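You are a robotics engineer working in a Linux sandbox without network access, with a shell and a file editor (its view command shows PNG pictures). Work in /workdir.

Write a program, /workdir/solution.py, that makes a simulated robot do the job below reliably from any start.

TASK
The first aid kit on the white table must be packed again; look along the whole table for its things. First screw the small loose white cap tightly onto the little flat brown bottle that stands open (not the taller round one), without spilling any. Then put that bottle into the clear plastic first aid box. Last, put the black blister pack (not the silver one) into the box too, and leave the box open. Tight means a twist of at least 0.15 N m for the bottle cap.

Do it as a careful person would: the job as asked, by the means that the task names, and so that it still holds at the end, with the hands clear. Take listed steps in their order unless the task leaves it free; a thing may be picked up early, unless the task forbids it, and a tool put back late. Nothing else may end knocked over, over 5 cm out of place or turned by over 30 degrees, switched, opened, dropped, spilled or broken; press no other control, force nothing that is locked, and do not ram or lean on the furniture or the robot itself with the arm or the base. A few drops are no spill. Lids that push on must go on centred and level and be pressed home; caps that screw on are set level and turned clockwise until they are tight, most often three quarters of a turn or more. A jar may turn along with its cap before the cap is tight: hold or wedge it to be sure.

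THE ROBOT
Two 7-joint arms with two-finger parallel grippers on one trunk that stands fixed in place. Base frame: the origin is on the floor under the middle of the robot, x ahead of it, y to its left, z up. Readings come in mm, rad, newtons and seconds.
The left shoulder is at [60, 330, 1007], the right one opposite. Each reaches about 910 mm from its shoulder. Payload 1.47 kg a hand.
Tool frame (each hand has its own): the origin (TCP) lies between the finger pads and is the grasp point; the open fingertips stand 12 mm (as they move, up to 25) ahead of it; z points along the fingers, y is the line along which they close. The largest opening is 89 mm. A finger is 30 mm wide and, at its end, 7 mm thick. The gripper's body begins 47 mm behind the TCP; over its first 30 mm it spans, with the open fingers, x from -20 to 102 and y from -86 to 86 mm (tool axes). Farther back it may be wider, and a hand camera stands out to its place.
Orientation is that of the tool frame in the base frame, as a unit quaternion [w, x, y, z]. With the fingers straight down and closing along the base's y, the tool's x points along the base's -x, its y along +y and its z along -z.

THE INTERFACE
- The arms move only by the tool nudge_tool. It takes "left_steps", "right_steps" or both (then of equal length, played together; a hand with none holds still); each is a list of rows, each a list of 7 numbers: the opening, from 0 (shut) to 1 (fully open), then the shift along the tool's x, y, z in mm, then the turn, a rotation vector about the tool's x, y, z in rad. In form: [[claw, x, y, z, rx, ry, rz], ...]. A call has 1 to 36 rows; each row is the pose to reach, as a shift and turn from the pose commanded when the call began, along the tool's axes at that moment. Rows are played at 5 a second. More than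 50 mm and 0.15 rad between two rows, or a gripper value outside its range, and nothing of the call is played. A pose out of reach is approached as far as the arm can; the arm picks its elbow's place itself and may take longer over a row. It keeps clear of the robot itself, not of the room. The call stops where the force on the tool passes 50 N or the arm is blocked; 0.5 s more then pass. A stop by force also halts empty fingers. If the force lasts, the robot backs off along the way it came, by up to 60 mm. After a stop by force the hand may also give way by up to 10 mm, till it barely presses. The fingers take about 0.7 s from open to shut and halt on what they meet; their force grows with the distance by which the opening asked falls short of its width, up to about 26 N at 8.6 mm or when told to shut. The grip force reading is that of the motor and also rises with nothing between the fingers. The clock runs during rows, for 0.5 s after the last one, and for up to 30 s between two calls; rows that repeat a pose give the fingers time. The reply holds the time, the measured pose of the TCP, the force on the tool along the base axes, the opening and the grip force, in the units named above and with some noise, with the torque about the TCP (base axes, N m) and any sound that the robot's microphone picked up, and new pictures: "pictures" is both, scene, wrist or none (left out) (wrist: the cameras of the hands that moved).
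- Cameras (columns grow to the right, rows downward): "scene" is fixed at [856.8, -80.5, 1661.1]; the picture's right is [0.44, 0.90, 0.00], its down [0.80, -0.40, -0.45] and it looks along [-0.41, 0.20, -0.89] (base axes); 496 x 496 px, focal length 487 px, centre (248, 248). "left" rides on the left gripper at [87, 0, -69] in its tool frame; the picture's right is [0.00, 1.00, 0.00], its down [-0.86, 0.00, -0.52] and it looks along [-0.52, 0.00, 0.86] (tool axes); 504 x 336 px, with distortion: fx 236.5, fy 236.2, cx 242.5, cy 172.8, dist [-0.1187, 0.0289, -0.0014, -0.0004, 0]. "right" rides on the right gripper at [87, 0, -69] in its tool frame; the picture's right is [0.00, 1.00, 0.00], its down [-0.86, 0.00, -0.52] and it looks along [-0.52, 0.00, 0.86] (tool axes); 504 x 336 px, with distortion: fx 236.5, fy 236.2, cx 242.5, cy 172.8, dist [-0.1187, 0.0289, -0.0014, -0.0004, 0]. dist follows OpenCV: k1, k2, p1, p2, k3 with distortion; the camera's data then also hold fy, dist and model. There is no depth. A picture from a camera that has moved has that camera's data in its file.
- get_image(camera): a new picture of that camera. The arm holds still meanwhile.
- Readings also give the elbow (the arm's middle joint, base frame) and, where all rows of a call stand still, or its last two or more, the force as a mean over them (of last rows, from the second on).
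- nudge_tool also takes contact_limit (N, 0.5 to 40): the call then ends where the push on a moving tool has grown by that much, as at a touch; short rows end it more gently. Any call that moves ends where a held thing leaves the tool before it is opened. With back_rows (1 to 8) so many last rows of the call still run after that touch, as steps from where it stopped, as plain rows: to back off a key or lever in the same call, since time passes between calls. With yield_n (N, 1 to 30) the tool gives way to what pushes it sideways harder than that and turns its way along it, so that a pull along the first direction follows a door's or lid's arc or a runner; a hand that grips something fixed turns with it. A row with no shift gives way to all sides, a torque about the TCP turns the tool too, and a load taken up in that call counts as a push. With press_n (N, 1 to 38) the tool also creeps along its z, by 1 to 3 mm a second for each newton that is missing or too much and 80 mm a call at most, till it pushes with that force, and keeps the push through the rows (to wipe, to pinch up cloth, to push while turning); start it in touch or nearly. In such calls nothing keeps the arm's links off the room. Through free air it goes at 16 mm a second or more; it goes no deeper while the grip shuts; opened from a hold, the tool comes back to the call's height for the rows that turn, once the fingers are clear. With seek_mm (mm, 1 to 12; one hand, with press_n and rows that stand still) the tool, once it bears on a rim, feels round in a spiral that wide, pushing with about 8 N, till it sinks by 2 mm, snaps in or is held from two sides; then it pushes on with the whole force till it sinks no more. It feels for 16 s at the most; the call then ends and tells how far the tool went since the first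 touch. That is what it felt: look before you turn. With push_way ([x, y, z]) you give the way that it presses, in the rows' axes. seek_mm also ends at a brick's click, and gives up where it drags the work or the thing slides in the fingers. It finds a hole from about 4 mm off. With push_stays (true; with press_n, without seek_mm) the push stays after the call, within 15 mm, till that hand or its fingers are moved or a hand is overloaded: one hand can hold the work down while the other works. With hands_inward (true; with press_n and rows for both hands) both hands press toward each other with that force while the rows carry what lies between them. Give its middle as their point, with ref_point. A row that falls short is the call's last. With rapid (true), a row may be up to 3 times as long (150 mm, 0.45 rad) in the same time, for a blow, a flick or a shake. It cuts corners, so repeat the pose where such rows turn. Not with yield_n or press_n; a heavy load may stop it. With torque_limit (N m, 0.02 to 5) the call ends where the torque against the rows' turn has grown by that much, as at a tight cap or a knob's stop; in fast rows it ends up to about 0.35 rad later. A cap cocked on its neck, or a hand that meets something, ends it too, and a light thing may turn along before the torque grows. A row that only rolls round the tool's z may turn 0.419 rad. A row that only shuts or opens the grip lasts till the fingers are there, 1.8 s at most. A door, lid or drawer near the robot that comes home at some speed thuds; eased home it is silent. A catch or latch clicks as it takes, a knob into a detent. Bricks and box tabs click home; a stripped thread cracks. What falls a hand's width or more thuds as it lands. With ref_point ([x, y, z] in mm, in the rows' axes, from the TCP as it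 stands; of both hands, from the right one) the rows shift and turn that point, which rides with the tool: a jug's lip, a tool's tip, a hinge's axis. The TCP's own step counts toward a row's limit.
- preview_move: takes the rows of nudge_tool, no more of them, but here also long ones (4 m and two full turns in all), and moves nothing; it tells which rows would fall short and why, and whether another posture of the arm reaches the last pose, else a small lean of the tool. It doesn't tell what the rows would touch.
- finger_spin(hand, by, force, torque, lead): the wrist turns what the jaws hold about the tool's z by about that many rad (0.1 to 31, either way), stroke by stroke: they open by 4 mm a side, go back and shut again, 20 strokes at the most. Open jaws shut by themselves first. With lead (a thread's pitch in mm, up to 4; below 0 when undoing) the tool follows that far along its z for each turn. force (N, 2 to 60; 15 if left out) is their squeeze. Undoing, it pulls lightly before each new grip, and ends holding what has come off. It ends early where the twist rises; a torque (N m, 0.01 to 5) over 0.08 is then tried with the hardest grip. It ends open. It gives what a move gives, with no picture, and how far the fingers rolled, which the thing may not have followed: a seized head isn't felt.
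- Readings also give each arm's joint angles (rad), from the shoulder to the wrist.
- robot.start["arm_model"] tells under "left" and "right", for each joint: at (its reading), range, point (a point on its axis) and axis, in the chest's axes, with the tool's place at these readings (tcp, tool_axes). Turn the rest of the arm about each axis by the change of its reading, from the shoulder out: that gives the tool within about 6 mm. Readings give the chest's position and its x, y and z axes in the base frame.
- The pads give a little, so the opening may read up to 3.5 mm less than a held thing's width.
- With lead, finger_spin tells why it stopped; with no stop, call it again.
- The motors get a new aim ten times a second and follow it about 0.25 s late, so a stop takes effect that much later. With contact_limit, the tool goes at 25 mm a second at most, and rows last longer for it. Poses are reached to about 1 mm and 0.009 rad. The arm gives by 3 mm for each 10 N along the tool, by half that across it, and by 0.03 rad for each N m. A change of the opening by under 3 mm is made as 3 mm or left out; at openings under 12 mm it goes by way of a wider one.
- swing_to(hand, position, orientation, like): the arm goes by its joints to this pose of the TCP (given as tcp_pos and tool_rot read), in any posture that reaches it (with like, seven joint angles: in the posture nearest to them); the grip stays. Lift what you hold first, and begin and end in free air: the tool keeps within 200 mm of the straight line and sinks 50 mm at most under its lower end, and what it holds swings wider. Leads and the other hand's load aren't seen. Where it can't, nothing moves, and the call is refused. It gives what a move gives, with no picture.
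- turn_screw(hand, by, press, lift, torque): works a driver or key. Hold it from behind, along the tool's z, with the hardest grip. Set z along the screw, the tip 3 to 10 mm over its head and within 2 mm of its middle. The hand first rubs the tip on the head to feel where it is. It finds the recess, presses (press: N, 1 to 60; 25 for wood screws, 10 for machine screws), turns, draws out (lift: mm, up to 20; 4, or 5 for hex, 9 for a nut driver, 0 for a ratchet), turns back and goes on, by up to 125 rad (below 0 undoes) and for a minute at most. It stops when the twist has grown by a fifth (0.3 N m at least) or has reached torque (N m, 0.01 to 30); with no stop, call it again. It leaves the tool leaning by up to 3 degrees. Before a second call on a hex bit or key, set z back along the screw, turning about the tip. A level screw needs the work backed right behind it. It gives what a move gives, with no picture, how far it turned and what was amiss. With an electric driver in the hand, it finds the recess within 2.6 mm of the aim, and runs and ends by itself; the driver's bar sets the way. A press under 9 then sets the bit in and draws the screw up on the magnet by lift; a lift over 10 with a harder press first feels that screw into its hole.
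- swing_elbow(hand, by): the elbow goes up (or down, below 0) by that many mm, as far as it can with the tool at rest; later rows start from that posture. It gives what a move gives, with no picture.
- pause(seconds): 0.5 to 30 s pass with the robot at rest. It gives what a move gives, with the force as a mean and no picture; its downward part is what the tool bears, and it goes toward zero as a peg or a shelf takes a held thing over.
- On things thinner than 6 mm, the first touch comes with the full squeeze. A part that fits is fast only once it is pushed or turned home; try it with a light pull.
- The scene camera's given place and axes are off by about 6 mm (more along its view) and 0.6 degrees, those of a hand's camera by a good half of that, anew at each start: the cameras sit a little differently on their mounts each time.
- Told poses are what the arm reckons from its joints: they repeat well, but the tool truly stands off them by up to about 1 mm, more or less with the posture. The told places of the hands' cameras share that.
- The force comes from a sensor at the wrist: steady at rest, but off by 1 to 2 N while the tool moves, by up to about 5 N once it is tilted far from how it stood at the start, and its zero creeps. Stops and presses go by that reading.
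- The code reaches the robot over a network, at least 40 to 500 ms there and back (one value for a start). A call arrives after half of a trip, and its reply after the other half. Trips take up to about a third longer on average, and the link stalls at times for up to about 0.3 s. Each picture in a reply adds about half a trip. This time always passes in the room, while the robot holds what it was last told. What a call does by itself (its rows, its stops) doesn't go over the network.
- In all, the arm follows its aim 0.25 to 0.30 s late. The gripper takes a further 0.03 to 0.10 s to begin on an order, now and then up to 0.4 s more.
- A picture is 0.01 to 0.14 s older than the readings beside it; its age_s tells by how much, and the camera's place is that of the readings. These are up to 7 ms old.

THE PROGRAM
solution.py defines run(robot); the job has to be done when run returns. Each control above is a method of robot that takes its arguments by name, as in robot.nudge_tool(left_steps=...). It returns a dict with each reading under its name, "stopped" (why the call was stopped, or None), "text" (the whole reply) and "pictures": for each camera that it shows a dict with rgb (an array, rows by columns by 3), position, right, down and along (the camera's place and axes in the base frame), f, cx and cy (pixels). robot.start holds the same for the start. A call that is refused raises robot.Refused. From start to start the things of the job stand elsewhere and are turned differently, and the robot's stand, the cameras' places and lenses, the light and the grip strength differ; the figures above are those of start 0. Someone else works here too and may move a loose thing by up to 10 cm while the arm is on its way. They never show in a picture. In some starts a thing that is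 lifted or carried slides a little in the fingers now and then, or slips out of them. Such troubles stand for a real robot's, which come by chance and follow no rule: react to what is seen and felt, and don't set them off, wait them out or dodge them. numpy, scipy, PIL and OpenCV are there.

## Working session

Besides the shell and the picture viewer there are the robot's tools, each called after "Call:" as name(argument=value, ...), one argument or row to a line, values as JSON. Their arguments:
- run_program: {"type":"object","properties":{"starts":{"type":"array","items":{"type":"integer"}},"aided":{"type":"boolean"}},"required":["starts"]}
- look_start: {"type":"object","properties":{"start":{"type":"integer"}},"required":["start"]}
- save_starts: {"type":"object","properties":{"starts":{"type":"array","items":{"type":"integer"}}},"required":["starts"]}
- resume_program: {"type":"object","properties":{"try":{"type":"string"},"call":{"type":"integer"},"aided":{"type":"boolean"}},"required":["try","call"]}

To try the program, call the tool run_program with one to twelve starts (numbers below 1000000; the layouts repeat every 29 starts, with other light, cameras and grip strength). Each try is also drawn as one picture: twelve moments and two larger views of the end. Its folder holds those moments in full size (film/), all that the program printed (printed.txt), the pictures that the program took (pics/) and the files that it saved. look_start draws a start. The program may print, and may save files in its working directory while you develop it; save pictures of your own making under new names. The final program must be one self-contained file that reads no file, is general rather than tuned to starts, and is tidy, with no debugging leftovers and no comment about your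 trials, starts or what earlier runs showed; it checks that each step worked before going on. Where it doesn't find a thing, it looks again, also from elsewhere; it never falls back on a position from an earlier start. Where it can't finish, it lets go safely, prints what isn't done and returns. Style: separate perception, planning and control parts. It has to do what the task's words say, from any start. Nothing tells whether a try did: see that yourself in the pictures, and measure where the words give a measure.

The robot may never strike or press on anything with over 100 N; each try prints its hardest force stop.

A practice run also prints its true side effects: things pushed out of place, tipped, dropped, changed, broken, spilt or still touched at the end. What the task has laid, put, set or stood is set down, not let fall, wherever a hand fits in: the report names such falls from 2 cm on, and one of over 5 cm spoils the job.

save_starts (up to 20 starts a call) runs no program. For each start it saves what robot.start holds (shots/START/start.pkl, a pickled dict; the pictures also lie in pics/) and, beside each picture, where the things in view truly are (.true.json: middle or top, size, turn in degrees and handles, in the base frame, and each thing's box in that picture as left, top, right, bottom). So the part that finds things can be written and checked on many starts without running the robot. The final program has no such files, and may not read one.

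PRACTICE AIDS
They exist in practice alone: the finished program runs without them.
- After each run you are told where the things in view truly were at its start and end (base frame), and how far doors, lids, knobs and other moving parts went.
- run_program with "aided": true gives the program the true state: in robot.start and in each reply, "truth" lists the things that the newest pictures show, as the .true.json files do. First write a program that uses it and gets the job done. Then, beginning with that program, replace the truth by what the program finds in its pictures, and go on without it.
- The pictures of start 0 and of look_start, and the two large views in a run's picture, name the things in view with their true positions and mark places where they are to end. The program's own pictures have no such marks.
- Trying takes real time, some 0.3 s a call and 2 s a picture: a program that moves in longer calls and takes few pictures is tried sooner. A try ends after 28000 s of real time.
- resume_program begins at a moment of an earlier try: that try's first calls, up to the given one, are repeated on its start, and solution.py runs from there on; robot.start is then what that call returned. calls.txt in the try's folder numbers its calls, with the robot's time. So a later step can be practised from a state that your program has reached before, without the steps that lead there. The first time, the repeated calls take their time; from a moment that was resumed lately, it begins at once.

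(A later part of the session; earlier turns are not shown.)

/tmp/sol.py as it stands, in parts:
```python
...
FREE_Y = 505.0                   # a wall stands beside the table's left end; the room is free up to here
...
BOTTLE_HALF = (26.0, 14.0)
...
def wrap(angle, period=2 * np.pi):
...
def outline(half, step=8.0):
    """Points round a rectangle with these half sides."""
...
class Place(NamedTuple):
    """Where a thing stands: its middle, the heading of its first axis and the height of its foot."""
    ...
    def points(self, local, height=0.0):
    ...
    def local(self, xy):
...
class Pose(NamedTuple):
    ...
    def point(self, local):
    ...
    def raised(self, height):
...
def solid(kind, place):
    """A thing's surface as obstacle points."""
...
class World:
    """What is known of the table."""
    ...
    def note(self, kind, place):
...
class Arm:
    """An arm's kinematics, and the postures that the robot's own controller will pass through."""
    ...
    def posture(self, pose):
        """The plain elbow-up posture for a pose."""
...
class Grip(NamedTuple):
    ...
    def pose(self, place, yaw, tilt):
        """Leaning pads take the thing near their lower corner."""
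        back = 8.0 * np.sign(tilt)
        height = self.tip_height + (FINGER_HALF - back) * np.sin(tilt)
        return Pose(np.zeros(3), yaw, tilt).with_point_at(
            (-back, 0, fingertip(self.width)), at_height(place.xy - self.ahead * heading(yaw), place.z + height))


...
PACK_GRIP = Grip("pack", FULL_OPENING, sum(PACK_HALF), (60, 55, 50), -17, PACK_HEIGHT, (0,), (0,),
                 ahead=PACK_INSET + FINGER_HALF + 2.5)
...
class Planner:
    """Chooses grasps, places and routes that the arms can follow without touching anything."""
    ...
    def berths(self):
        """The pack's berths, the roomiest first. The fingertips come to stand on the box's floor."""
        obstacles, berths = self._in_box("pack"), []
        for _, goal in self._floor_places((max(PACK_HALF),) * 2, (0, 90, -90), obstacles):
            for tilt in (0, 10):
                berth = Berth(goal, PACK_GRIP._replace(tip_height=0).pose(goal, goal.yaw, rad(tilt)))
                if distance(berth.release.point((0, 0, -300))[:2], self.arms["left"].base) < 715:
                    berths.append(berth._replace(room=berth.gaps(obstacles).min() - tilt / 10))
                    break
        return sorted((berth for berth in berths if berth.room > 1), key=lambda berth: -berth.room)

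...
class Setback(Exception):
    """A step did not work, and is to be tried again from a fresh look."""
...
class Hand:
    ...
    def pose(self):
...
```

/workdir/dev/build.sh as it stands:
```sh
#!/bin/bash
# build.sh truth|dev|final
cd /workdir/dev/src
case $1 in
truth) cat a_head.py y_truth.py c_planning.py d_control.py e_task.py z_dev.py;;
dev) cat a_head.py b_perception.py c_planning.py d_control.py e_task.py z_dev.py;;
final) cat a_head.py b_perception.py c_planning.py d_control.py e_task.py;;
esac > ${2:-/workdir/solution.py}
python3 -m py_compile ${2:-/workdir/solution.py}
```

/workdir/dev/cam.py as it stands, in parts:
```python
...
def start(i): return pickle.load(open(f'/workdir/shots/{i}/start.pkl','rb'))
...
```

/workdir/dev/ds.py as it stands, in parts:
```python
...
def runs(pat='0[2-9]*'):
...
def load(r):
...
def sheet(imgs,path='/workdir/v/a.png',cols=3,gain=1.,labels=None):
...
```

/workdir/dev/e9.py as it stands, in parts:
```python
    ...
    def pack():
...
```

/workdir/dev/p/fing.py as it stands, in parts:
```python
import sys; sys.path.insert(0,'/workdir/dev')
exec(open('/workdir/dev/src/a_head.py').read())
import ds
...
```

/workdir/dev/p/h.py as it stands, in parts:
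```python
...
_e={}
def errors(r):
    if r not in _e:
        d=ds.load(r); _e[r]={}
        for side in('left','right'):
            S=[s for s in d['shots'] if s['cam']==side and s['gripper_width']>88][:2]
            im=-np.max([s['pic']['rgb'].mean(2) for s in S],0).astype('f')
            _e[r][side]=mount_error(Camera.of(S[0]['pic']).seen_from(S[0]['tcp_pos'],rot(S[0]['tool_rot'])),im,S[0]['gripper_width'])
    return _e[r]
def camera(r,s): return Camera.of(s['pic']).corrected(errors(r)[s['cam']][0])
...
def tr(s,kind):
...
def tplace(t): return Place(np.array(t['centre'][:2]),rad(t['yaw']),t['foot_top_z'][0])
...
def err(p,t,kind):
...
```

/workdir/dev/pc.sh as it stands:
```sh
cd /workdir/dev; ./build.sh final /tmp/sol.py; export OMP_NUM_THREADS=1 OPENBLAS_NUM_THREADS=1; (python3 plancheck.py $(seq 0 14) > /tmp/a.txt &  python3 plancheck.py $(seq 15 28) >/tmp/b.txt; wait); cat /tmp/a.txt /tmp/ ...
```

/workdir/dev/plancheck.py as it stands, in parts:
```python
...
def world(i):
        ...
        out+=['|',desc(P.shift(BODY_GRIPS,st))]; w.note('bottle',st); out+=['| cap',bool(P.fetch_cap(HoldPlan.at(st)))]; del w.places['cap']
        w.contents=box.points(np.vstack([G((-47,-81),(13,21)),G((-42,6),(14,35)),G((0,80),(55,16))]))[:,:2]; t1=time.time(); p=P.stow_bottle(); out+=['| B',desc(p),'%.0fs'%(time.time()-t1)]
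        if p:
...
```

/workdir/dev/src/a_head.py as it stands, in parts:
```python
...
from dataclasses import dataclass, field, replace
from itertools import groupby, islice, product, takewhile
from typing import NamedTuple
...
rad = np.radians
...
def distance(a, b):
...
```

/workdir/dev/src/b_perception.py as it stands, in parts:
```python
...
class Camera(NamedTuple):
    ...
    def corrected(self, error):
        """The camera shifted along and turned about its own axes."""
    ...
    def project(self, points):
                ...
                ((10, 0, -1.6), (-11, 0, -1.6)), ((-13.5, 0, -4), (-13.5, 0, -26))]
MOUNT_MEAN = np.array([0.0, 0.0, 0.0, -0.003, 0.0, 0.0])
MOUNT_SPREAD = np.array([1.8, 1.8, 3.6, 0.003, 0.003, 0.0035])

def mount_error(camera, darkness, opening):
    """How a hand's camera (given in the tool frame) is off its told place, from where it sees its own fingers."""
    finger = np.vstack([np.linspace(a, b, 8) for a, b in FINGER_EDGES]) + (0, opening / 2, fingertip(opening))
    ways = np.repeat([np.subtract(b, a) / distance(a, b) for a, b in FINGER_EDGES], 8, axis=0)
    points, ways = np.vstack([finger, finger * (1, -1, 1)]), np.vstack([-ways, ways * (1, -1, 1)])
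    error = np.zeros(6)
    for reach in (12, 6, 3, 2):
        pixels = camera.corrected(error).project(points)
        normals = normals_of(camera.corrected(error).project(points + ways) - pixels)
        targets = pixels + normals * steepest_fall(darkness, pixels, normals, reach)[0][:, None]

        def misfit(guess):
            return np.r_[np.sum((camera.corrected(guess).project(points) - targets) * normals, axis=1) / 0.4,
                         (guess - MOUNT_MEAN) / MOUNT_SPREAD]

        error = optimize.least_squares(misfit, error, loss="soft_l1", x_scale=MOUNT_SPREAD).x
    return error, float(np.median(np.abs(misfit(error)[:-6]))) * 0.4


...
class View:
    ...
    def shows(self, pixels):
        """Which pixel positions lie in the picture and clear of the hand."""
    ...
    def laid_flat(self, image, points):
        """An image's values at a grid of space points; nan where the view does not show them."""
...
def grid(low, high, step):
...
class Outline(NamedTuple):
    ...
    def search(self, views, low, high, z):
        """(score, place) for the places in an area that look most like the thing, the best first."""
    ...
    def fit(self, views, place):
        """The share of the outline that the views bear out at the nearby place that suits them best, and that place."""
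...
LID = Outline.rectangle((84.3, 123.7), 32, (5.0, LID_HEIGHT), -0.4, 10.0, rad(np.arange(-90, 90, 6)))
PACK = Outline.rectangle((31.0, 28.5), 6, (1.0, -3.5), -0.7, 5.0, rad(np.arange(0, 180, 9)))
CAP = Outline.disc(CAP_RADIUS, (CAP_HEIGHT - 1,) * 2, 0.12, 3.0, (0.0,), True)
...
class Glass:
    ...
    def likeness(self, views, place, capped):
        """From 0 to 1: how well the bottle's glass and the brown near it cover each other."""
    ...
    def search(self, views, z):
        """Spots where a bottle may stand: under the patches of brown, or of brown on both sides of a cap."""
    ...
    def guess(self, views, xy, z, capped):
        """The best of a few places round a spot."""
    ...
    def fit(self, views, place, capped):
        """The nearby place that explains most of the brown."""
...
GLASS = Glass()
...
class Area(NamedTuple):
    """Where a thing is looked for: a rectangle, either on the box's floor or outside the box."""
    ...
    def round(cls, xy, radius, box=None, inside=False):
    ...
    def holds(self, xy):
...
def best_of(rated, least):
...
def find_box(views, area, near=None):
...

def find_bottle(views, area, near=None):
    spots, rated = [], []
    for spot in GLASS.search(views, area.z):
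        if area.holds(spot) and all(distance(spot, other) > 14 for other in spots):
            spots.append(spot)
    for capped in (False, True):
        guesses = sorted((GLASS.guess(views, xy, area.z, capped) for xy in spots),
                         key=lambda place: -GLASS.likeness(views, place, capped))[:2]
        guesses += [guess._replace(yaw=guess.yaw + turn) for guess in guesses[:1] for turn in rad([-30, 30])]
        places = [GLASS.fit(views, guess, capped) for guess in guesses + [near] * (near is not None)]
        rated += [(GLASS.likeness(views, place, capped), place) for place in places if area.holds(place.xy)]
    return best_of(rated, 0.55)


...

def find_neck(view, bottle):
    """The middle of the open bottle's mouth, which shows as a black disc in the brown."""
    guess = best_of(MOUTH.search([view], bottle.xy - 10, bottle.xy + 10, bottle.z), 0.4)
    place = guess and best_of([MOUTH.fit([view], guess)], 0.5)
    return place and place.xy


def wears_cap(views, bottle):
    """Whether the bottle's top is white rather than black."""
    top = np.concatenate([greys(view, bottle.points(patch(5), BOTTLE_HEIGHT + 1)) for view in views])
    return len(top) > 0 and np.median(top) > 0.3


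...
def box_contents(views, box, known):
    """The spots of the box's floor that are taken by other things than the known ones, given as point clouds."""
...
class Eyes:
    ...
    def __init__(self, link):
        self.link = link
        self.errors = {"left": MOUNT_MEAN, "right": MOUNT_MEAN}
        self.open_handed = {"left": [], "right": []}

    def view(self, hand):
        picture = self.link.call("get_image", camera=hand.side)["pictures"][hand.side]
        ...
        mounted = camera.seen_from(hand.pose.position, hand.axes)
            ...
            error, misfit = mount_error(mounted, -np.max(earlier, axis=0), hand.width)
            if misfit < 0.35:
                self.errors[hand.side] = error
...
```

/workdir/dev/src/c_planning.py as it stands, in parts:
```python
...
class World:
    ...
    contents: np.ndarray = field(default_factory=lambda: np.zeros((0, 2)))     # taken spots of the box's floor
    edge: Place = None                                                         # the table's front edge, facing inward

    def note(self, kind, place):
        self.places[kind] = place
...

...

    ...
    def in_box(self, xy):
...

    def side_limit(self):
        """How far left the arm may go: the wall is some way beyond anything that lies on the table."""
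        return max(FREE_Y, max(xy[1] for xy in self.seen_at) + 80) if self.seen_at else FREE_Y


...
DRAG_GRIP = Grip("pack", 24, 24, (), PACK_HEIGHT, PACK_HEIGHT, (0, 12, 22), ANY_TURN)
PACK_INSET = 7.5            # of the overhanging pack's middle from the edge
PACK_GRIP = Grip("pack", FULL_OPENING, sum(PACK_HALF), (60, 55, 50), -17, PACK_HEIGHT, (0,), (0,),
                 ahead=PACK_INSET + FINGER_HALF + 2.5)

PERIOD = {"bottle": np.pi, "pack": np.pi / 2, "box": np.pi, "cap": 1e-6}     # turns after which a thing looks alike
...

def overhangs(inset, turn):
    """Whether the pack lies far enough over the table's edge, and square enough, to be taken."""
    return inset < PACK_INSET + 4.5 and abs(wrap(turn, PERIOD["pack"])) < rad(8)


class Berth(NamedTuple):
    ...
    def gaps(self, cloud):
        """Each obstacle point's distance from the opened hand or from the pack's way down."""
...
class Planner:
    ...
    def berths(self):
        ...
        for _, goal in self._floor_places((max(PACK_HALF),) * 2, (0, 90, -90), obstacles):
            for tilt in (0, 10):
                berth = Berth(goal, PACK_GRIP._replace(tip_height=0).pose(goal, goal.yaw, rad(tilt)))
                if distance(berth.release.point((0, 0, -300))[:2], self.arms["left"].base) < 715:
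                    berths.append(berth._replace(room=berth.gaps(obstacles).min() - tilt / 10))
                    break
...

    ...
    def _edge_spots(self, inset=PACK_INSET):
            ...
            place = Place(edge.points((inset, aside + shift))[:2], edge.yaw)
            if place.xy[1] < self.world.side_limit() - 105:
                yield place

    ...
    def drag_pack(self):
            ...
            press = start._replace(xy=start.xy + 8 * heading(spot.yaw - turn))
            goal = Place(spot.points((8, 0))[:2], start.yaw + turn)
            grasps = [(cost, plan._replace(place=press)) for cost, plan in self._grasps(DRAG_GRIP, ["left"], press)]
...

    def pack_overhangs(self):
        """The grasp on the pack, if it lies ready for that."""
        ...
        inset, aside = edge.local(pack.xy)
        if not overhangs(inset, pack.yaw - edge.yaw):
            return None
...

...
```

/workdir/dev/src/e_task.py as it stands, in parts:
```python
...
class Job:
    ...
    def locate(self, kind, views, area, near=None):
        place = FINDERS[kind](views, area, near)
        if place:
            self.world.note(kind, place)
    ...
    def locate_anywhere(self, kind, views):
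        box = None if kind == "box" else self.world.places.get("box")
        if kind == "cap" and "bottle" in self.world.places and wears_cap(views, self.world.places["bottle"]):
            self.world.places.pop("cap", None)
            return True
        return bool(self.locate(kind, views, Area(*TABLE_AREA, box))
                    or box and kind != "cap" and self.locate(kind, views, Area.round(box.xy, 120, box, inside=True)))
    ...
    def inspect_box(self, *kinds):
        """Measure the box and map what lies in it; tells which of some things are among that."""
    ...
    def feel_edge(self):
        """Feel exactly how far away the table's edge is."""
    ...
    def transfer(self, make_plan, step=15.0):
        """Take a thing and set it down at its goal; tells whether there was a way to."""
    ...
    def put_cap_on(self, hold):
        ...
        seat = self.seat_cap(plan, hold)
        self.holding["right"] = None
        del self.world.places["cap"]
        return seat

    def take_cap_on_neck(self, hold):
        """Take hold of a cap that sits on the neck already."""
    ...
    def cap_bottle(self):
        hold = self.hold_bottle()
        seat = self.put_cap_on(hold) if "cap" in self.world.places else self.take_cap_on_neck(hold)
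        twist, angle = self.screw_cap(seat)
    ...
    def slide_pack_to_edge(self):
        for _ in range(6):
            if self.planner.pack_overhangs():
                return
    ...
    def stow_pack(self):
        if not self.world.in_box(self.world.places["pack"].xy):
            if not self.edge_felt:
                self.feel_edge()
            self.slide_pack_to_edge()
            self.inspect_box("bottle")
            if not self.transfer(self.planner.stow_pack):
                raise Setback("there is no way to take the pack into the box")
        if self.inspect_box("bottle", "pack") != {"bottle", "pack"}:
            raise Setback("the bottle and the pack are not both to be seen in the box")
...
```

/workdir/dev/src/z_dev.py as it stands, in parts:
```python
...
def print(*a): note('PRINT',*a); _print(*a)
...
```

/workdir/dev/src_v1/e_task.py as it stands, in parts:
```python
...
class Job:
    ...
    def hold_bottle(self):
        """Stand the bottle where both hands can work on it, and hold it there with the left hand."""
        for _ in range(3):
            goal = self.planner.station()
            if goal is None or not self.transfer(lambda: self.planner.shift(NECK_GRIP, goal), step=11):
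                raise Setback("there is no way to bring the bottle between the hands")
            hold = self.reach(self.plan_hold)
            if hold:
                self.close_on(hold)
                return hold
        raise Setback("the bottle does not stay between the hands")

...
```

View /workdir/v/a.png

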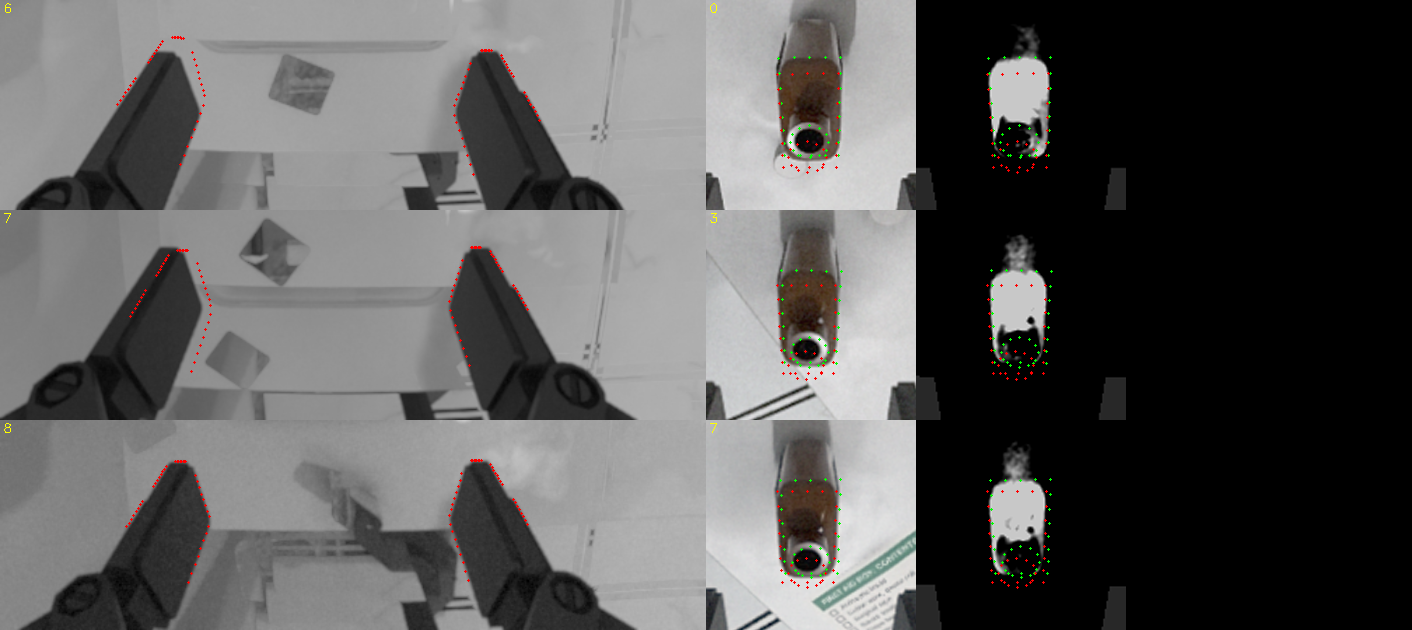

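```bash
cd /workdir/dev; python3 - <<'E'
p='src/b_perception.py'; s=open(p).read()
s=s.replace("""    for reach in (12, 6, 3, 2):
        pixels = camera.corrected(error).project(points)""","""    for reach in (28, 20, 12, 6, 3, 2):
        pixels = camera.corrected(error).project(points)""")
s=s.replace("""    return error, float(np.median(np.abs(misfit(error)[:-6]))) * 0.4
""","""    return error, float(np.percentile(np.abs(misfit(error)[:-6]), 80)) * 0.4
""")
s=s.replace("if misfit < 0.35:","if misfit < 0.5:")
s=s.replace("""        rated += [(GLASS.likeness(views, place, capped), place) for place in places if area.holds(place.xy)]
""","""        rated += [(GLASS.likeness(views, place, capped), place) for place in places
                  if area.holds(place.xy) and wears_cap(views, place) == capped]
""")
s=s.replace("""    return len(top) > 0 and np.median(top) > 0.3""","""    return len(top) > 0 and np.percentile(top, 15) > 0.3""")
open(p,'w').write(s)
E
cd p; sed -i "s/if s\['cam'\]==side and s\['gripper_width'\]>88\]\[:2\]/if s['cam']==side and s['gripper_width']>88][:3]/" h.py; python3 t15.py '0[23][09]' | cut -c1-70
cat > t17.py <<'E'
from h import *
import collections
G=collections.defaultdict(list)
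for r in ds.runs(sys.argv[1]):
    for s in ds.load(r)['shots']:
        tag=s['tag']; t=tr(s,'bottle')
        if s['cam']=='scene' or not t or 'look_again' not in tag or 'pack' in tag or 'put_cap' in tag or t['tilt']>3: continue
        if 'cap_bottle' in tag and 'hold_bottle' not in tag: continue
        v=view(r,s); T=tplace(t)
        if not v.shows(v.camera.project(t['centre'])): continue
        near=T._replace(xy=T.xy+(1.5,-1),yaw=T.yaw+.05); p=find_bottle([v],Area.round(near.xy,130),near)
        g=('capped' if 'stow' in tag else 'open')+(' hold' if 'hold_bottle/reach' in tag else ' face' if s['gripper_width']<60 else ' side')+(' close' if 'still' in tag else '')
        if p is None: print('none',g,r[-11:],s['n']); continue
        away=Place(T.xy,np.arctan2(*(T.xy-v.camera.origin[:2])[::-1])); e=np.r_[away.local(p.xy),err(p,t,'bottle')[2]]
        top=Place(p.xy,0,p.z)
        if 'stow' in tag: sup,q=CAP.fit([v],top._replace(z=p.z+75.5)); q=q.xy
        else: q=find_neck(v,p); sup=0
        G[g].append(np.r_[e,away.local(q) if q is not None else (np.nan,np.nan),sup])
        if np.abs(e[:2]).max()>4: print(g,r[-11:],s['n'],G[g][-1].round(1))
for g,E in sorted(G.items()): E=np.array(E); print(g,len(E),np.isnan(E[:,3]).sum(),'med',np.nanmedian(E,0).round(1),'sd',np.nanstd(E,0).round(1),'max',np.nanmax(np.abs(E),0).round(1))
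E
python3 t17.py '0[23][09]'
```

```text
029_start2 l 0.27 0.27 [  0.1   0.9 -11.2   7.3   1.3   1.9] 0.27 [88.
029_start2 r 0.26 0.24 [-2.5 -1.9  0.6  0.  -9.1  3.2] 0.25 [88.9, 88.
029_start9 l 0.18 0.18 [-1.  -2.1  2.   6.2 -0.2 -5.3] 0.18 [88.8, 88.
029_start9 r 0.25 0.21 [ 0.7 -0.8 -3.6  6.1  1.5  0.6] 0.21 [88.8, 88.
030_start0 l 0.21 0.19 [-1.7 -2.5  6.  -2.9 -4.7 -0.4] 0.20 [88.8, 88.
030_start0 r 0.29 0.24 [ 2.   1.3  2.6 -5.5  1.5 -4.4] 0.25 [88.8, 88.
030_start1 l 0.28 0.21 [ 1.3 -1.4 -3.1 12.1  2.4 -1.2] 0.20 [88.9, 88.
030_start1 r 0.43 0.41 [ 2.   1.3 -6.5  1.   2.3 -3.1] 0.34 [88.9, 88.
030_start3 l 0.24 0.24 [ 0.3 -1.6  4.5 -3.4  3.8 -1.5] 0.24 [88.8, 88.
030_start3 r 0.49 0.33 [ 3.2 -2.1 -5.1  5.8  6.1 -2.9] 0.31 [88.8, 88.
030_start4 l 0.18 0.18 [ 1.2  1.1 -1.1 -2.2  3.9 -1.7] 0.16 [88.8, 88.
030_start4 r 0.21 0.19 [ 1.6  1.6  0.8 -3.3  2.6 -0.4] 0.20 [88.8, 88.
030_start5 l 0.21 0.19 [ 0.6 -3.3  0.6  3.3 11.1  3. ] 0.19 [88.8, 88.
030_start5 r 0.29 0.28 [-2.  -2.7  1.3 -0.2 -7.7  1.9] 0.26 [88.8, 88.
030_start6 l 0.38 0.36 [ 2.5 -1.6  8.8 -3.8 14.6  1.8] 0.36 [88.8, 88.
030_start6 r 0.21 0.21 [ 1.6 -1.2  5.8 -3.6  0.4 -4.7] 0.23 [88.8, 88.
030_start7 l 0.34 0.32 [ 2.9  1.3  4.7 -6.  18.6 -5.1] 0.33 [88.7, 88.
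030_start7 r 0.22 0.22 [-1.2 -0.2 -1.9  0.8 -3.2 -7.9] 0.22 [88.7, 88.
030_start8 l 0.35 0.34 [ 1.5 -0.2  0.8 -2.4 19.2  3.3] 0.33 [88.8, 88.
030_start8 r 0.20 0.22 [-0.4 -0.9  3.6 -2.5 -2.1  4.6] 0.22 [88.8, 88.
open hold /029_start2 33 [-4.2  0.   3.2  nan  nan  0. ]
open face /030_start0 19 [ 7.5 -0.6 -0.1 -0.2 -0.3  0. ]
open face /030_start1 19 [ 6.8 -1.  -2.4 -0.9 -1.2  0. ]
open hold /030_start1 34 [-5.6  1.1  2.7  nan  nan  0. ]
open face /030_start3 19 [ 7.  -1.4  1.5 -0.7 -2.1  0. ]
open face close /030_start3 21 [ 8.6 -1.5 -0.4 -0.7 -2.   0. ]
open hold close /030_start5 35 [-9.6  1.6  5.8  nan  nan  0. ]
open face close /030_start8 21 [ 7.4  1.  -0.2 -0.1  0.2  0. ]
open hold /030_start8 33 [  5.7   1.9   2.4 -14.8   1.4   0. ]
capped face 10 0 med [-1.2  0.7  0.6 -1.   0.3  0.8] sd [0.4 0.7 0.5 1.7 0.8 0.2] max [2.  1.9 1.3 4.2 2.1 1. ]
capped face close 10 0 med [-1.   0.6  0.4 -0.1  0.2  0.9] sd [0.5 0.8 0.7 1.9 0.9 0.1] max [2.  1.8 2.4 5.1 2.2 1. ]
capped side 1 0 med [-2.3  0.7 -0.8 -1.3  0.3  0.8] sd [0. 0. 0. 0. 0. 0.] max [2.3 0.7 0.8 1.3 0.3 0.8]
capped side close 1 0 med [-3.   0.8  1.  -1.2  0.4  0.9] sd [0. 0. 0. 0. 0. 0.] max [3.  0.8 1.  1.2 0.4 0.9]
open face 10 0 med [-0.  -0.6 -0.2 -0.6 -0.2  0. ] sd [3.6 0.8 1.5 0.4 0.9 0. ] max [7.5 1.8 2.7 1.3 2.1 0. ]
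open face close 9 0 med [-0.9 -0.7 -0.3 -0.7 -0.4  0. ] sd [4.  1.1 1.4 0.6 0.9 0. ] max [8.6 1.9 2.1 1.3 2.  0. ]
open hold 10 3 med [ 0.2  0.3  2.3 -9.3  0.4  0. ] sd [3.3 1.  1.  7.5 0.9 0. ] max [ 5.7  3.   3.7 17.3  2.5  0. ]
open hold close 10 8 med [ 0.5  0.7  3.4  4.9 -0.   0. ] sd [3.5 1.2 1.7 1.8 0.6 0. ] max [9.6 3.8 5.8 6.7 0.6 0. ]
open side 1 0 med [ 0.6 -1.  -0.4  1.1 -0.4  0. ] sd [0. 0. 0. 0. 0. 0.] max [0.6 1.  0.4 1.1 0.4 0. ]
open side close 1 0 med [ 0.3 -0.5 -1.5  1.1 -0.7  0. ] sd [0. 0. 0. 0. 0. 0.] max [0.3 0.5 1.5 1.1 0.7 0. ]
```

```bash
cd /workdir/dev; python3 - <<'E'
p='src/b_perception.py'; s=open(p).read()
s=s.replace("""def find_bottle(views, area, near=None):""","""def find_bottle(views, area, near=None, states=(False, True)):""")
s=s.replace("""    for capped in (False, True):
        guesses = sorted""","""    for capped in states:
        guesses = sorted""")
s=s.replace("""        rated += [(GLASS.likeness(views, place, capped), place) for place in places
                  if area.holds(place.xy) and wears_cap(views, place) == capped]
""","""        rated += [(GLASS.likeness(views, place, capped), place) for place in places if area.holds(place.xy)]
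""")
open(p,'w').write(s)
E
cd p; sed -i "s/p=find_bottle(\[v\],Area.round(near.xy,130),near)/p=find_bottle([v],Area.round(near.xy,130),near,['stow' in tag])/" t17.py;  python3 t17.py '0[23][2689 0]'
```

```text
open hold /022_start1 29 [-4.3 -0.5  0.3  nan  nan  0. ]
open hold /022_start1 31 [-4.9 -0.2  0.7  nan  nan  0. ]
open hold 022_start23 31 [  6.2   0.3   1.8 -11.2   0.3   0. ]
open hold /022_start8 29 [  4.3   1.1   1.  -15.8   1.4   0. ]
open hold 028_start21 34 [4.6 0.6 1.7 0.5 0.7 0. ]
open hold /030_start1 34 [-5.6  0.3  0.7  nan  nan  0. ]
open hold close /030_start4 36 [ 6.4 -0.4 -0.4  2.9 -0.6  0. ]
capped face 38 0 med [-1.   0.2  0.2 -0.4  0.   0.9] sd [0.5 0.8 1.4 1.7 0.8 0.1] max [2.  1.9 5.8 4.7 2.1 1. ]
capped face close 10 0 med [-1.   0.6  0.4 -0.1  0.2  0.9] sd [0.5 0.8 0.7 1.9 0.9 0.1] max [2.  1.8 2.4 5.1 2.2 1. ]
capped side 1 0 med [-2.3  0.7 -0.8 -1.3  0.3  0.8] sd [0. 0. 0. 0. 0. 0.] max [2.3 0.7 0.8 1.3 0.3 0.8]
capped side close 1 0 med [-3.   0.8  1.  -1.2  0.4  0.9] sd [0. 0. 0. 0. 0. 0.] max [3.  0.8 1.  1.2 0.4 0.9]
open face 42 0 med [-0.7 -0.4  0.1 -0.2 -0.3  0. ] sd [0.8 0.9 1.3 0.6 1.  0. ] max [2.9 2.  3.  1.4 2.2 0. ]
open face close 9 0 med [-1.8 -0.7 -0.3 -0.7 -0.4  0. ] sd [0.8 1.  1.5 0.6 1.1 0. ] max [2.5 1.9 2.1 1.3 2.  0. ]
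open hold 38 13 med [-0.1  0.1  1.2 -9.7  0.3  0. ] sd [2.6 0.9 1.1 9.1 1.1 0. ] max [ 6.2  2.8  4.5 25.   2.5  0. ]
open hold close 10 8 med [ 1.8 -0.1  1.4  4.8 -0.6  0. ] sd [2.4 1.  1.  1.9 0.  0. ] max [6.4 2.7 3.2 6.7 0.6 0. ]
open side 1 0 med [ 0.6 -1.  -0.4  1.1 -0.4  0. ] sd [0. 0. 0. 0. 0. 0.] max [0.6 1.  0.4 1.1 0.4 0. ]
open side close 1 0 med [ 0.3 -0.5 -1.5  1.1 -0.7  0. ] sd [0. 0. 0. 0. 0. 0.] max [0.3 0.5 1.5 1.1 0.7 0. ]
```

```bash
cd /workdir/dev; python3 - <<'E'
p='src/b_perception.py'; s=open(p).read()
a=s.index("def find_bottle"); b=s.index("def find_neck")
s=s[:a]+'''def find_bottle(views, area, near=None, capped=False):
    spots = []
    for spot in GLASS.search(views, area.z):
        if area.holds(spot) and all(distance(spot, other) > 14 for other in spots):
            spots.append(spot)
    guesses = sorted((GLASS.guess(views, xy, area.z, capped) for xy in spots),
                     key=lambda place: -GLASS.likeness(views, place, capped))[:3]
    guesses += [guess._replace(yaw=guess.yaw + turn) for guess in guesses[:1] for turn in rad([-30, 30])]
    places = [GLASS.fit(views, guess, capped) for guess in guesses + [near] * (near is not None)]
    return best_of([(GLASS.likeness(views, place, capped), place) for place in places if area.holds(place.xy)], 0.55)


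FINDERS = {"box": find_box, "pack": find_pack, "cap": find_cap, "bottle": find_bottle,
           "capped bottle": partial(find_bottle, capped=True)}


'''+s[b:]
s=s.replace("np.percentile(top, 15) > 0.3","np.median(top) > 0.3")
open(p,'w').write(s)
p='src/a_head.py'; s=open(p).read()
s=s.replace("from itertools","from functools import partial\nfrom itertools")
open(p,'w').write(s)
p='src/c_planning.py'; s=open(p).read()
s=s.replace("""    edge: Place = None                                                         # the table's front edge, facing inward
""","""    edge: Place = None                                                         # the table's front edge, facing inward
    capped: bool = False                                                       # whether the cap sits on the bottle
""")
open(p,'w').write(s)
p='src/e_task.py'; s=open(p).read()
s=s.replace("""        place = FINDERS[kind](views, area, near)
""","""        place = FINDERS["capped bottle" if kind == "bottle" and self.world.capped else kind](views, area, near)
""")
s=s.replace("""        if kind == "cap" and "bottle" in self.world.places and wears_cap(views, self.world.places["bottle"]):
            self.world.places.pop("cap", None)
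            return True
""","""        if kind == "cap" and "bottle" in self.world.places:
            self.world.capped = wears_cap(views, self.world.places["bottle"])
            if self.world.capped:
                self.world.places.pop("cap", None)
                return True
""")
s=s.replace("""        self.holding["right"] = None
        del self.world.places["cap"]
""","""        self.holding["right"], self.world.capped = None, True
        del self.world.places["cap"]
""")
s=s.replace("""self.put_cap_on(hold) if "cap" in self.world.places else self.take_cap_on_neck(hold)""","""self.take_cap_on_neck(hold) if self.world.capped else self.put_cap_on(hold)""")
open(p,'w').write(s)
E
cd p; cat > t18.py <<'E'
from h import *
import h
np.set_printoptions(suppress=True,linewidth=200)
R=ds.runs('02[2689]')+ds.runs('03*')
R=list({r.split('start')[1]:r for r in R}.values())
def run(mean,spread):
    h.MOUNT_MEAN=np.array(mean); h.MOUNT_SPREAD=np.array(spread); h._e.clear(); B=[];P=[];N=[];M=[]
    for r in R:
        S=ds.load(r)['shots']
        I=[i for i,s in enumerate(S) if 'inspect_box' in s['tag'] and s['cam']=='left']
        M+=[errors(r)[k][0] for k in('left','right')]
        if I:
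            V=[view(r,S[i]) for i in I[:2]]; t=tr(S[I[0]],'box')
            B.append(err(LID.fit(V,tplace(t)._replace(z=730.))[1],t,'box'))
        for s in [s for s in S if 'slide' in s['tag'] and 'look_and' in s['tag']][:1]:
            t=tr(s,'pack')
            if t: P.append(err(PACK.fit([view(r,s)],tplace(t))[1],t,'pack'))
        for s in [s for s in S if 'seat_cap' in s['tag']][:1]:
            t=tr(s,'bottle'); q=find_neck(view(r,s),tplace(t))
            if q is not None: N.append(q-t['centre'][:2])
    print(spread,len(B),*[f"| {np.mean(X,0).round(1)} {np.std(X,0).round(2)}" for X in(B,P,N)]); return np.array(M)*[1,1,1,1e3,1e3,1e3],B
for sp in ([1.8,1.8,3.6,.003,.003,.0035],[2,2,5,.006,.006,.006],[2,2,5,.012,.012,.008],[1.5,1.5,5,.02,.02,.01],[3,3,5,.003,.003,.006]):
    M,B=run([0,0,0,0,0,0.],sp)
    print('   ',M.mean(0).round(1),M.std(0).round(1))
E
python3 t18.py
```

```text
[1.8, 1.8, 3.6, 0.003, 0.003, 0.0035] 15 | [ 0.9 -0.8 -0.1] [0.78 1.22 0.16] | [ 0.2 -0.4 -0.1] [0.54 0.62 0.39] | [0.5 0.5] [0.52 0.45]
    [ 0.5 -0.6 -0.2  0.8  1.5 -1.7] [1.6 1.5 4.2 4.5 6.9 3.3]
[2, 2, 5, 0.006, 0.006, 0.006] 15 | [ 0.9 -1.1 -0.1] [1.41 1.53 0.19] | [ 0.3 -0.6  0. ] [0.97 0.95 0.42] | [0.6 0.5] [0.68 0.48]
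    [ 0.3 -0.5 -0.2  1.5  2.5 -1.9] [1.3 1.4 4.3 8.3 9.3 3.6]
[2, 2, 5, 0.012, 0.012, 0.008] 15 | [ 1.  -1.2 -0. ] [1.83 1.69 0.2 ] | [ 0.4 -0.7  0. ] [1.28 1.12 0.46] | [0.6 0.5] [0.79 0.5 ]
    [ 0.3 -0.4 -0.2  2.   3.  -2. ] [ 1.2  1.4  4.4 10.5 10.5  3.7]
[1.5, 1.5, 5, 0.02, 0.02, 0.01] 15 | [ 1.1 -1.3 -0. ] [2.02 1.79 0.24] | [ 0.4 -0.8  0. ] [1.41 1.2  0.47] | [0.6 0.5] [0.84 0.51]
    [ 0.2 -0.4 -0.3  2.3  3.2 -2.1] [ 1.1  1.3  4.4 11.4 11.2  3.8]
[3, 3, 5, 0.003, 0.003, 0.006] 15 | [ 0.9 -0.8 -0.1] [0.72 1.18 0.18] | [ 0.2 -0.4 -0.1] [0.52 0.56 0.4 ] | [0.5 0.5] [0.51 0.45]
    [ 0.5 -0.6 -0.2  0.7  1.4 -1.7] [1.6 1.5 4.2 4.3 6.6 3.4]
```

```bash
cd /workdir/dev/p; sed -i 's/^for sp in .*/for sp in ([3,3,5,.002,.002,.006],[3,3,5,.0013,.0013,.006],[3,3,5,.0005,.0005,.006],[3,3,5,.0013,.0013,.002]):/' t18.py; echo "print(np.array(B).T)" >> t18.py; python3 t18.py
```

```text
[3, 3, 5, 0.002, 0.002, 0.006] 15 | [ 0.8 -0.6 -0.2] [0.64 0.97 0.16] | [ 0.1 -0.3 -0.1] [0.44 0.43 0.38] | [0.5 0.6] [0.45 0.44]
    [ 0.6 -0.6 -0.1  0.3  0.9 -1.5] [1.9 1.6 4.2 1.9 4.7 3.5]
[3, 3, 5, 0.0013, 0.0013, 0.006] 15 | [ 0.8 -0.3 -0.2] [0.73 0.8  0.17] | [-0.  -0.1 -0.2] [0.51 0.36 0.4 ] | [0.5 0.6] [0.42 0.48]
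    [ 0.6 -0.6 -0.1  0.1  0.4 -1.4] [2.2 1.7 4.1 0.5 2.3 3.6]
[3, 3, 5, 0.0005, 0.0005, 0.006] 15 | [ 0.8 -0.1 -0.2] [0.79 0.78 0.19] | [-0.1  0.  -0.2] [0.56 0.46 0.4 ] | [0.4 0.6] [0.41 0.49]
    [ 0.7 -0.6 -0.1  0.   0.  -1.4] [2.4 1.7 4.1 0.1 0.1 3.8]
[3, 3, 5, 0.0013, 0.0013, 0.002] 15 | [ 0.8 -0.4 -0.2] [0.73 0.82 0.17] | [-0.  -0.1 -0.2] [0.5  0.37 0.4 ] | [0.5 0.6] [0.42 0.48]
    [ 0.6 -0.6 -0.1  0.1  0.4 -1.4] [2.1 1.7 4.1 0.5 2.6 3.3]
[[-0.2 -0.4  0.1  1.8  0.3  0.9 -0.   1.2  2.4  0.9  1.2  0.6  0.8  1.   1.3]
 [-0.5  1.5 -0.1 -0.7 -0.1  0.8  0.3  0.2 -1.1 -1.4 -0.1 -1.6 -0.7 -0.7 -1.2]
 [-0.3 -0.3  0.3 -0.3 -0.3 -0.2 -0.2 -0.2 -0.4 -0.1 -0.1 -0.2 -0.1 -0.  -0.4]]
```

```bash
cd /workdir/dev; python3 - <<'E'
p='src/b_perception.py'; s=open(p).read()
s=s.replace("""MOUNT_MEAN = np.array([0.0, 0.0, 0.0, -0.003, 0.0, 0.0])
MOUNT_SPREAD = np.array([1.8, 1.8, 3.6, 0.003, 0.003, 0.0035])""","""MOUNT_SPREAD = np.array([3.0, 3.0, 5.0, 0.0015, 0.0015, 0.004])""")
s=s.replace("""            return np.r_[np.sum((camera.corrected(guess).project(points) - targets) * normals, axis=1) / 0.4,
                         (guess - MOUNT_MEAN) / MOUNT_SPREAD]""","""            return np.r_[np.sum((camera.corrected(guess).project(points) - targets) * normals, axis=1) / 0.4,
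                         guess / MOUNT_SPREAD]""")
s=s.replace("""{"left": MOUNT_MEAN, "right": MOUNT_MEAN}""","""{"left": np.zeros(6), "right": np.zeros(6)}""").replace("if misfit < 0.5:","if misfit < 1.2:")
open(p,'w').write(s)
E
cd p; python3 t15.py '0[23][09]' | awk '{print $3,$4,$(NF-3)}' | tr '\n' '|'; cat > t19.py <<'E'
from h import *
ims=[];lab=[]
for r in ds.runs(sys.argv[1]):
    d=ds.load(r); S=d['shots']; arms={k:Arm(d['start'],k) for k in('left','right')}
    I=[i for i,s in enumerate(S) if 'inspect_box' in s['tag']][::2]
    for i in I[:3:2]:
        V=[view(r,S[i]),view(r,S[i+1])]; t=tr(S[i],'box'); b=find_box(V,Area.round(tplace(t).xy,130)); w=World(); w.note('box',b)
        p=find_bottle(V,Area.round(b.xy,120,b,True),None,True)
        if p: w.note('bottle',p)
        w.contents=C=box_contents(V,b,[solid('bottle',p)] if p else []); B=Planner(arms,w).berths()
        g=grid((-80,-120),(80,120),.9); im=np.nan_to_num(V[0].laid_flat(V[0].colour,b.points(g,19.5))**.6*220).clip(0,255).astype('uint8')
        def dots(P,col):
            for q in b.local(P): a,c=((q+(80,120))/.9).astype(int); im[a:a+2,c:c+2]=col
        dots(C,(255,0,0))
        if p: dots(p.points(outline(BOTTLE_HALF,3)),(0,255,0))
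        if B: dots(B[0].goal.points(outline((32,32),3)),(0,200,255))
        ims.append(im[::-1,::-1]); lab.append(r[-7:]+f" {len(B)} {B and round(B[0].room,1)}")
ds.sheet(ims,cols=4,labels=lab)
E
python3 t19.py 030
```

```text
0.25 0.35 0.31|0.26 0.24 0.22|0.19 0.23 0.24|0.25 0.22 0.24|0.21 0.22 0.24|0.34 0.26 0.27|0.36 0.29 0.30|0.42 0.42 0.33|0.22 0.25 0.26|0.48 0.28 0.28|0.20 0.19 0.19|0.20 0.21 0.21|0.23 0.22 0.21|0.32 0.27 0.26|0.32 0.33 0.31|0.25 0.23 0.23|0.30 0.29 0.30|0.21 0.22 0.22|0.42 0.44 0.42|0.24 0.25 0.25|
```

View /workdir/v/a.png

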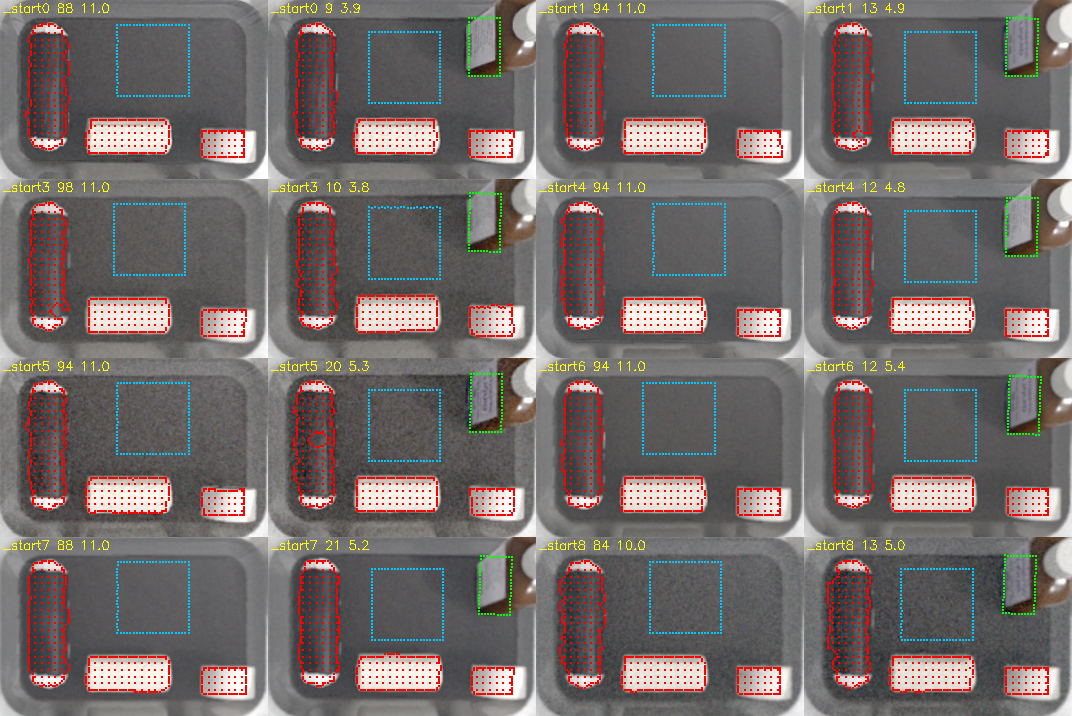

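```bash
cd /workdir/dev; for s in 5 6; do grep -n -B1 'locate pack\|Attempt\|# edge' /workdir/runs/030_start$s/log.txt | grep -v '^--' | sed 's/persist\/stow_pack\///; s/ q\[.*//; s/^[0-9]*.//' | grep -v ' pic ' | cut -c1-90| sed -n '3,16p'; grep 'feel_edge' /workdir/runs/030_start$s/log.txt | grep 'force on' | cut -c1-100; done
```

```text
    # edge [456.5, 112.4, 0.0]
    # locate pack  [526.0, 260.5, 30.0] ERR [1.0, -1.5, 0.0] 0.1s
    # locate pack  [525.4, 261.2, 29.9] ERR [0.4, -0.8, -0.1] 0.1s
    # locate pack  [463.1, 262.8, 182.3] ERR [1.1, -1.2, 0.3] 0.1s
    # locate pack  [463.6, 263.5, 2.2] ERR [1.6, -0.5, 0.2] 0.1s
    # PRINT Attempt 1: there is no way to take the pack into the box.
    # locate box  [689.6, 208.9, 0.3] ERR [3.6, -2.1, -0.7] 0.8s
    # locate pack  [465.0, 263.4, 2.1] ERR [3.0, -0.6, 0.1] 1.7s
    # locate pack  [463.7, 263.0, 2.2] ERR [1.7, -1.0, 0.2] 0.2s
    # locate pack  [465.2, 266.1, 92.3] ERR [3.2, 2.1, -89.7] 0.2s
    # locate pack  [461.2, 263.0, 0.8] ERR [1.2, -1.0, -0.2] 0.1s
    # locate pack  [462.0, 263.3, 0.9] ERR [2.0, -0.7, -0.1] 0.1s
    # locate pack  [463.2, 262.8, 90.8] ERR [3.2, -1.2, 89.8] 0.1s
    # locate bottle in [729.7, 134.4, 0.9] ERR [1.7, -2.6, -0.1] 0.8s
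116 231.2 l persist/stow_pack/feel_edge [437.1,260.2,738.3] y-0 t0 F[-0.6,-0.4,0.0] Tz-0.02 w23.7/0.
    # edge [504.3, 111.1, 0.0]
    # locate pack  [590.6, 238.9, 69.2] ERR [-0.4, -1.1, 0.2] 0.1s
    # locate pack  None TRUE [591.0, 240.0, 732.0] 0.2s
    # locate pack  [590.4, 239.1, 69.2] ERR [-0.6, -0.9, 0.2] 0.1s
    # locate pack  [513.7, 236.7, 86.5] ERR [-0.3, -1.3, 0.5] 0.2s
    # locate pack  [513.9, 237.9, 86.7] ERR [-0.1, -0.1, 0.7] 0.2s
    # PRINT Attempt 1: there is no way to take the pack into the box.
    # locate box  [736.2, 207.4, 1.1] ERR [0.2, -2.6, 0.1] 0.8s
    # locate pack  [512.4, 234.7, 85.7] ERR [-1.6, -3.3, -0.3] 1.8s
    # locate pack  [513.8, 237.9, 86.7] ERR [-0.2, -0.1, 0.7] 0.2s
    # PRINT Attempt 2: there is no way to take the pack into the box.
    # locate box  [736.4, 207.4, 1.1] ERR [0.4, -2.6, 0.1] 0.8s
    # locate pack  [512.6, 234.8, 85.5] ERR [-1.4, -3.2, -0.5] 1.8s
    # locate pack  [513.7, 237.8, 86.5] ERR [-0.3, -0.2, 0.5] 0.2s
117 251.9 l persist/stow_pack/feel_edge [487.2,236.8,737.6] y-0 t-0 F[-0.2,-0.2,-0.3] Tz0.0 w24.1/0.
```

```bash
cd /workdir/dev; python3 - <<'E'
p='src/c_planning.py'; s=open(p).read()
def rep(a,b):
    global s
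    assert s.count(a)==1,(a,s.count(a)); s=s.replace(a,b)
rep("(60, 55, 50), -17,","(60, 55, 50), -16,")
rep("""def overhangs(inset, turn):
    \"\"\"Whether the pack lies far enough over the table's edge, and square enough, to be taken.\"\"\"
    return inset < PACK_INSET + 4.5 and abs(wrap(turn, PERIOD["pack"])) < rad(8)
""","""def overhangs(inset, turn, spare=0.0):
    \"\"\"Whether the pack lies far enough over the table's edge, and square enough, to be taken (mm and degrees to spare).\"\"\"
    return inset < PACK_INSET + 6 - spare and abs(wrap(turn, PERIOD["pack"])) < rad(9 - spare)
""")
rep("""    def pack_overhangs(self):""","""    def pack_overhangs(self, spare=0.0):""")
rep("if not overhangs(inset, pack.yaw - edge.yaw):","if not overhangs(inset, pack.yaw - edge.yaw, spare):")
rep("for tilt in (0, 10):","for tilt in (0, 3, 6, 10):")
rep("berth.gaps(obstacles).min() - tilt / 10))","berth.gaps(obstacles).min() - tilt / 5))")
rep("""            if place.xy[1] < self.world.side_limit() - 105:""","""            if place.xy[1] < min(self.world.side_limit() - 105, self.world.leftmost() + 10):""")
rep("""    def side_limit(self):
        \"\"\"How far left the arm may go: the wall is some way beyond anything that lies on the table.\"\"\"
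        return max(FREE_Y, max(xy[1] for xy in self.seen_at) + 80) if self.seen_at else FREE_Y
""","""    def leftmost(self):
        return max((xy[1] for xy in self.seen_at), default=0.0)

    def side_limit(self):
        \"\"\"How far left the arm may go: the wall is some way beyond anything that lies on the table.\"\"\"
        return max(FREE_Y, self.leftmost() + 80)
""")
rep("""            goal = Place(spot.points((8, 0))[:2], start.yaw + turn)""","""            goal = Place(spot.points((8 - DRAG_LAG, 0))[:2], start.yaw + turn)""")
rep("""PACK_INSET = 7.5            # of the overhanging pack's middle from the edge
""","""PACK_INSET = 7.5            # of the overhanging pack's middle from the edge
DRAG_LAG = 1.5              # the pack stays this far behind the fingertips that slide it
""")
open(p,'w').write(s)
p='src/e_task.py'; s=open(p).read()
rep("if self.planner.pack_overhangs():","if self.planner.pack_overhangs(spare=2.0):")
rep("""        if not self.world.in_box(self.world.places["pack"].xy):
            if not self.edge_felt:
                self.feel_edge()
            self.slide_pack_to_edge()
            self.inspect_box("bottle")
            if not self.transfer(self.planner.stow_pack):
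                raise Setback("there is no way to take the pack into the box")
""","""        for _ in range(3):
            if self.world.in_box(self.world.places["pack"].xy):
                break
            if not self.edge_felt:
                self.feel_edge()
            self.slide_pack_to_edge()
            self.inspect_box("bottle")
            self.transfer(self.planner.stow_pack)
""")
open(p,'w').write(s)
E
sed -i 's/G((0,80),(55,16))/G((0,77),(55,18))/' plancheck.py; ./pc.sh | sed 's/W (.*| cap//; s/| T True.*| P/P/' | awk '{$1="";$NF="";print}' | sed 's/[0-9]*s //' | sort | uniq -c; ./build.sh dev
```

```text
      1  (536,211) True | B l w28/34 y-60 t0>y1 n5 (38,-74) 3 P l w62/-16 y0 t0>y1 n5 (20,-2) 4 
      2  (636,211) True | B l w28/34 y-60 t0>y1 n5 (38,-74) 3 P l w62/-16 y0 t0>y1 n5 (20,-2) 4 
      6  (686,211) True | B l w28/34 y-60 t0>y1 n5 (38,-74) 3 P l w62/-16 y0 t0>y1 n5 (20,-2) 4 
      1  (686,261) True | B l w28/34 y-60 t0>y1 n5 (38,-74) 3 P l w62/-16 y0 t0>y1 n5 (20,-2) 4 
     12  (736,211) True | B l w28/34 y-60 t12>y1 n5 (38,-74) 3 P l w62/-16 y0 t0>y1 n5 (20,-2) 4 
      2  (736,261) True | B l w28/34 y-60 t12>y1 n5 (38,-74) 3 P l w62/-16 y0 t0>y1 n5 (20,-2) 4 
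      4  (786,211) True | B l w28/44 y-60 t22>y1 n5 (38,-74) 4 P l w62/-16 y0 t0>y1 t6 n5 (14,-2) 4 
      1  (786,261) True | B l w28/44 y-60 t22>y1 n5 (38,-74) 4 P l w62/-16 y0 t0>y1 t3 n5 (11,-2) 4 
```

```bash
cd /workdir/dev; python3 - <<'E'
p='src/c_planning.py'; s=open(p).read()
def rep(a,b):
    global s
    assert s.count(a)==1,(a,s.count(a)); s=s.replace(a,b)
rep("""        \"\"\"Leaning pads take the thing near their lower corner.\"\"\"
        back = 8.0 * np.sign(tilt)
""","""        \"\"\"Leaning pads take a thing that lies between them near their lower corner.\"\"\"
        back = 0.0 if self.ahead else 8.0 * np.sign(tilt)
""")
rep("for tilt in (0, 3, 6, 10):","for tilt in (0, 2, 4, 7, 10):")
rep("self.arms[\"left\"].base) < 715:","self.arms[\"left\"].base) < 719:")
open(p,'w').write(s)
E
./build.sh final /tmp/sol.py; python3 plancheck.py 8 10 14 16| sed 's/W (.*| cap//; s/| T True.*| P/P/'; ./build.sh dev
```

```text
8 (786,211)  True | B l w28/44 y-60 t22>y1 n5 3s (38,-74) 4 P None 5s
10 (786,261)  True | B l w28/44 y-60 t22>y1 n5 3s (38,-74) 4 P None 6s
14 (786,211)  True | B l w28/44 y-60 t22>y1 n5 3s (38,-74) 4 P None 5s
16 (786,211)  True | B l w28/44 y-60 t22>y1 n5 3s (38,-74) 4 P None 5s
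```

```bash
cd /workdir/dev; cat > /tmp/q.py <<'E'
import sys; sys.path[:0]=['/workdir/dev']
from plancheck import *
S=cam.start(8); A=Arm(S,'left')
for y in (211,261):
  for t in (0,2,4,6,8,10):
    r=PACK_GRIP._replace(tip_height=0).pose(Place(np.array([806.,y]),0.,735.5),0.,rad(t))
    o=[]
    for h in (0,50,100,115):
        j=A.posture(r.raised(h)); o.append(None if j is None else (round(j[3],2),round(j[5],2)))
    print(y,t,round(distance(r.point((0,0,-300))[:2],A.base)),*[f'{a}/{b}' for a,b in filter(None,o)])
E
python3 /tmp/q.py
```

```text
211 0 731
211 2 720 0.62/1.2 0.58/1.3
211 4 709 0.79/1.09 0.77/1.18 0.67/1.3 0.62/1.34
211 6 698 0.92/0.99 0.9/1.08 0.84/1.18 0.81/1.22
211 8 687 1.01/0.91 1.0/0.99 0.95/1.1 0.92/1.13
211 10 676 1.09/0.83 1.09/0.91 1.04/1.01 1.02/1.05
261 0 724 0.49/1.3
261 2 713 0.75/1.14 0.72/1.23 0.6/1.36 0.49/1.44
261 4 702 0.89/1.04 0.87/1.13 0.8/1.24 0.75/1.28
261 6 691 0.99/0.95 0.98/1.04 0.92/1.15 0.89/1.18
261 8 680 1.08/0.88 1.07/0.96 1.02/1.06 1.0/1.1
261 10 669 1.15/0.8 1.15/0.88 1.11/0.98 1.1/1.01
```

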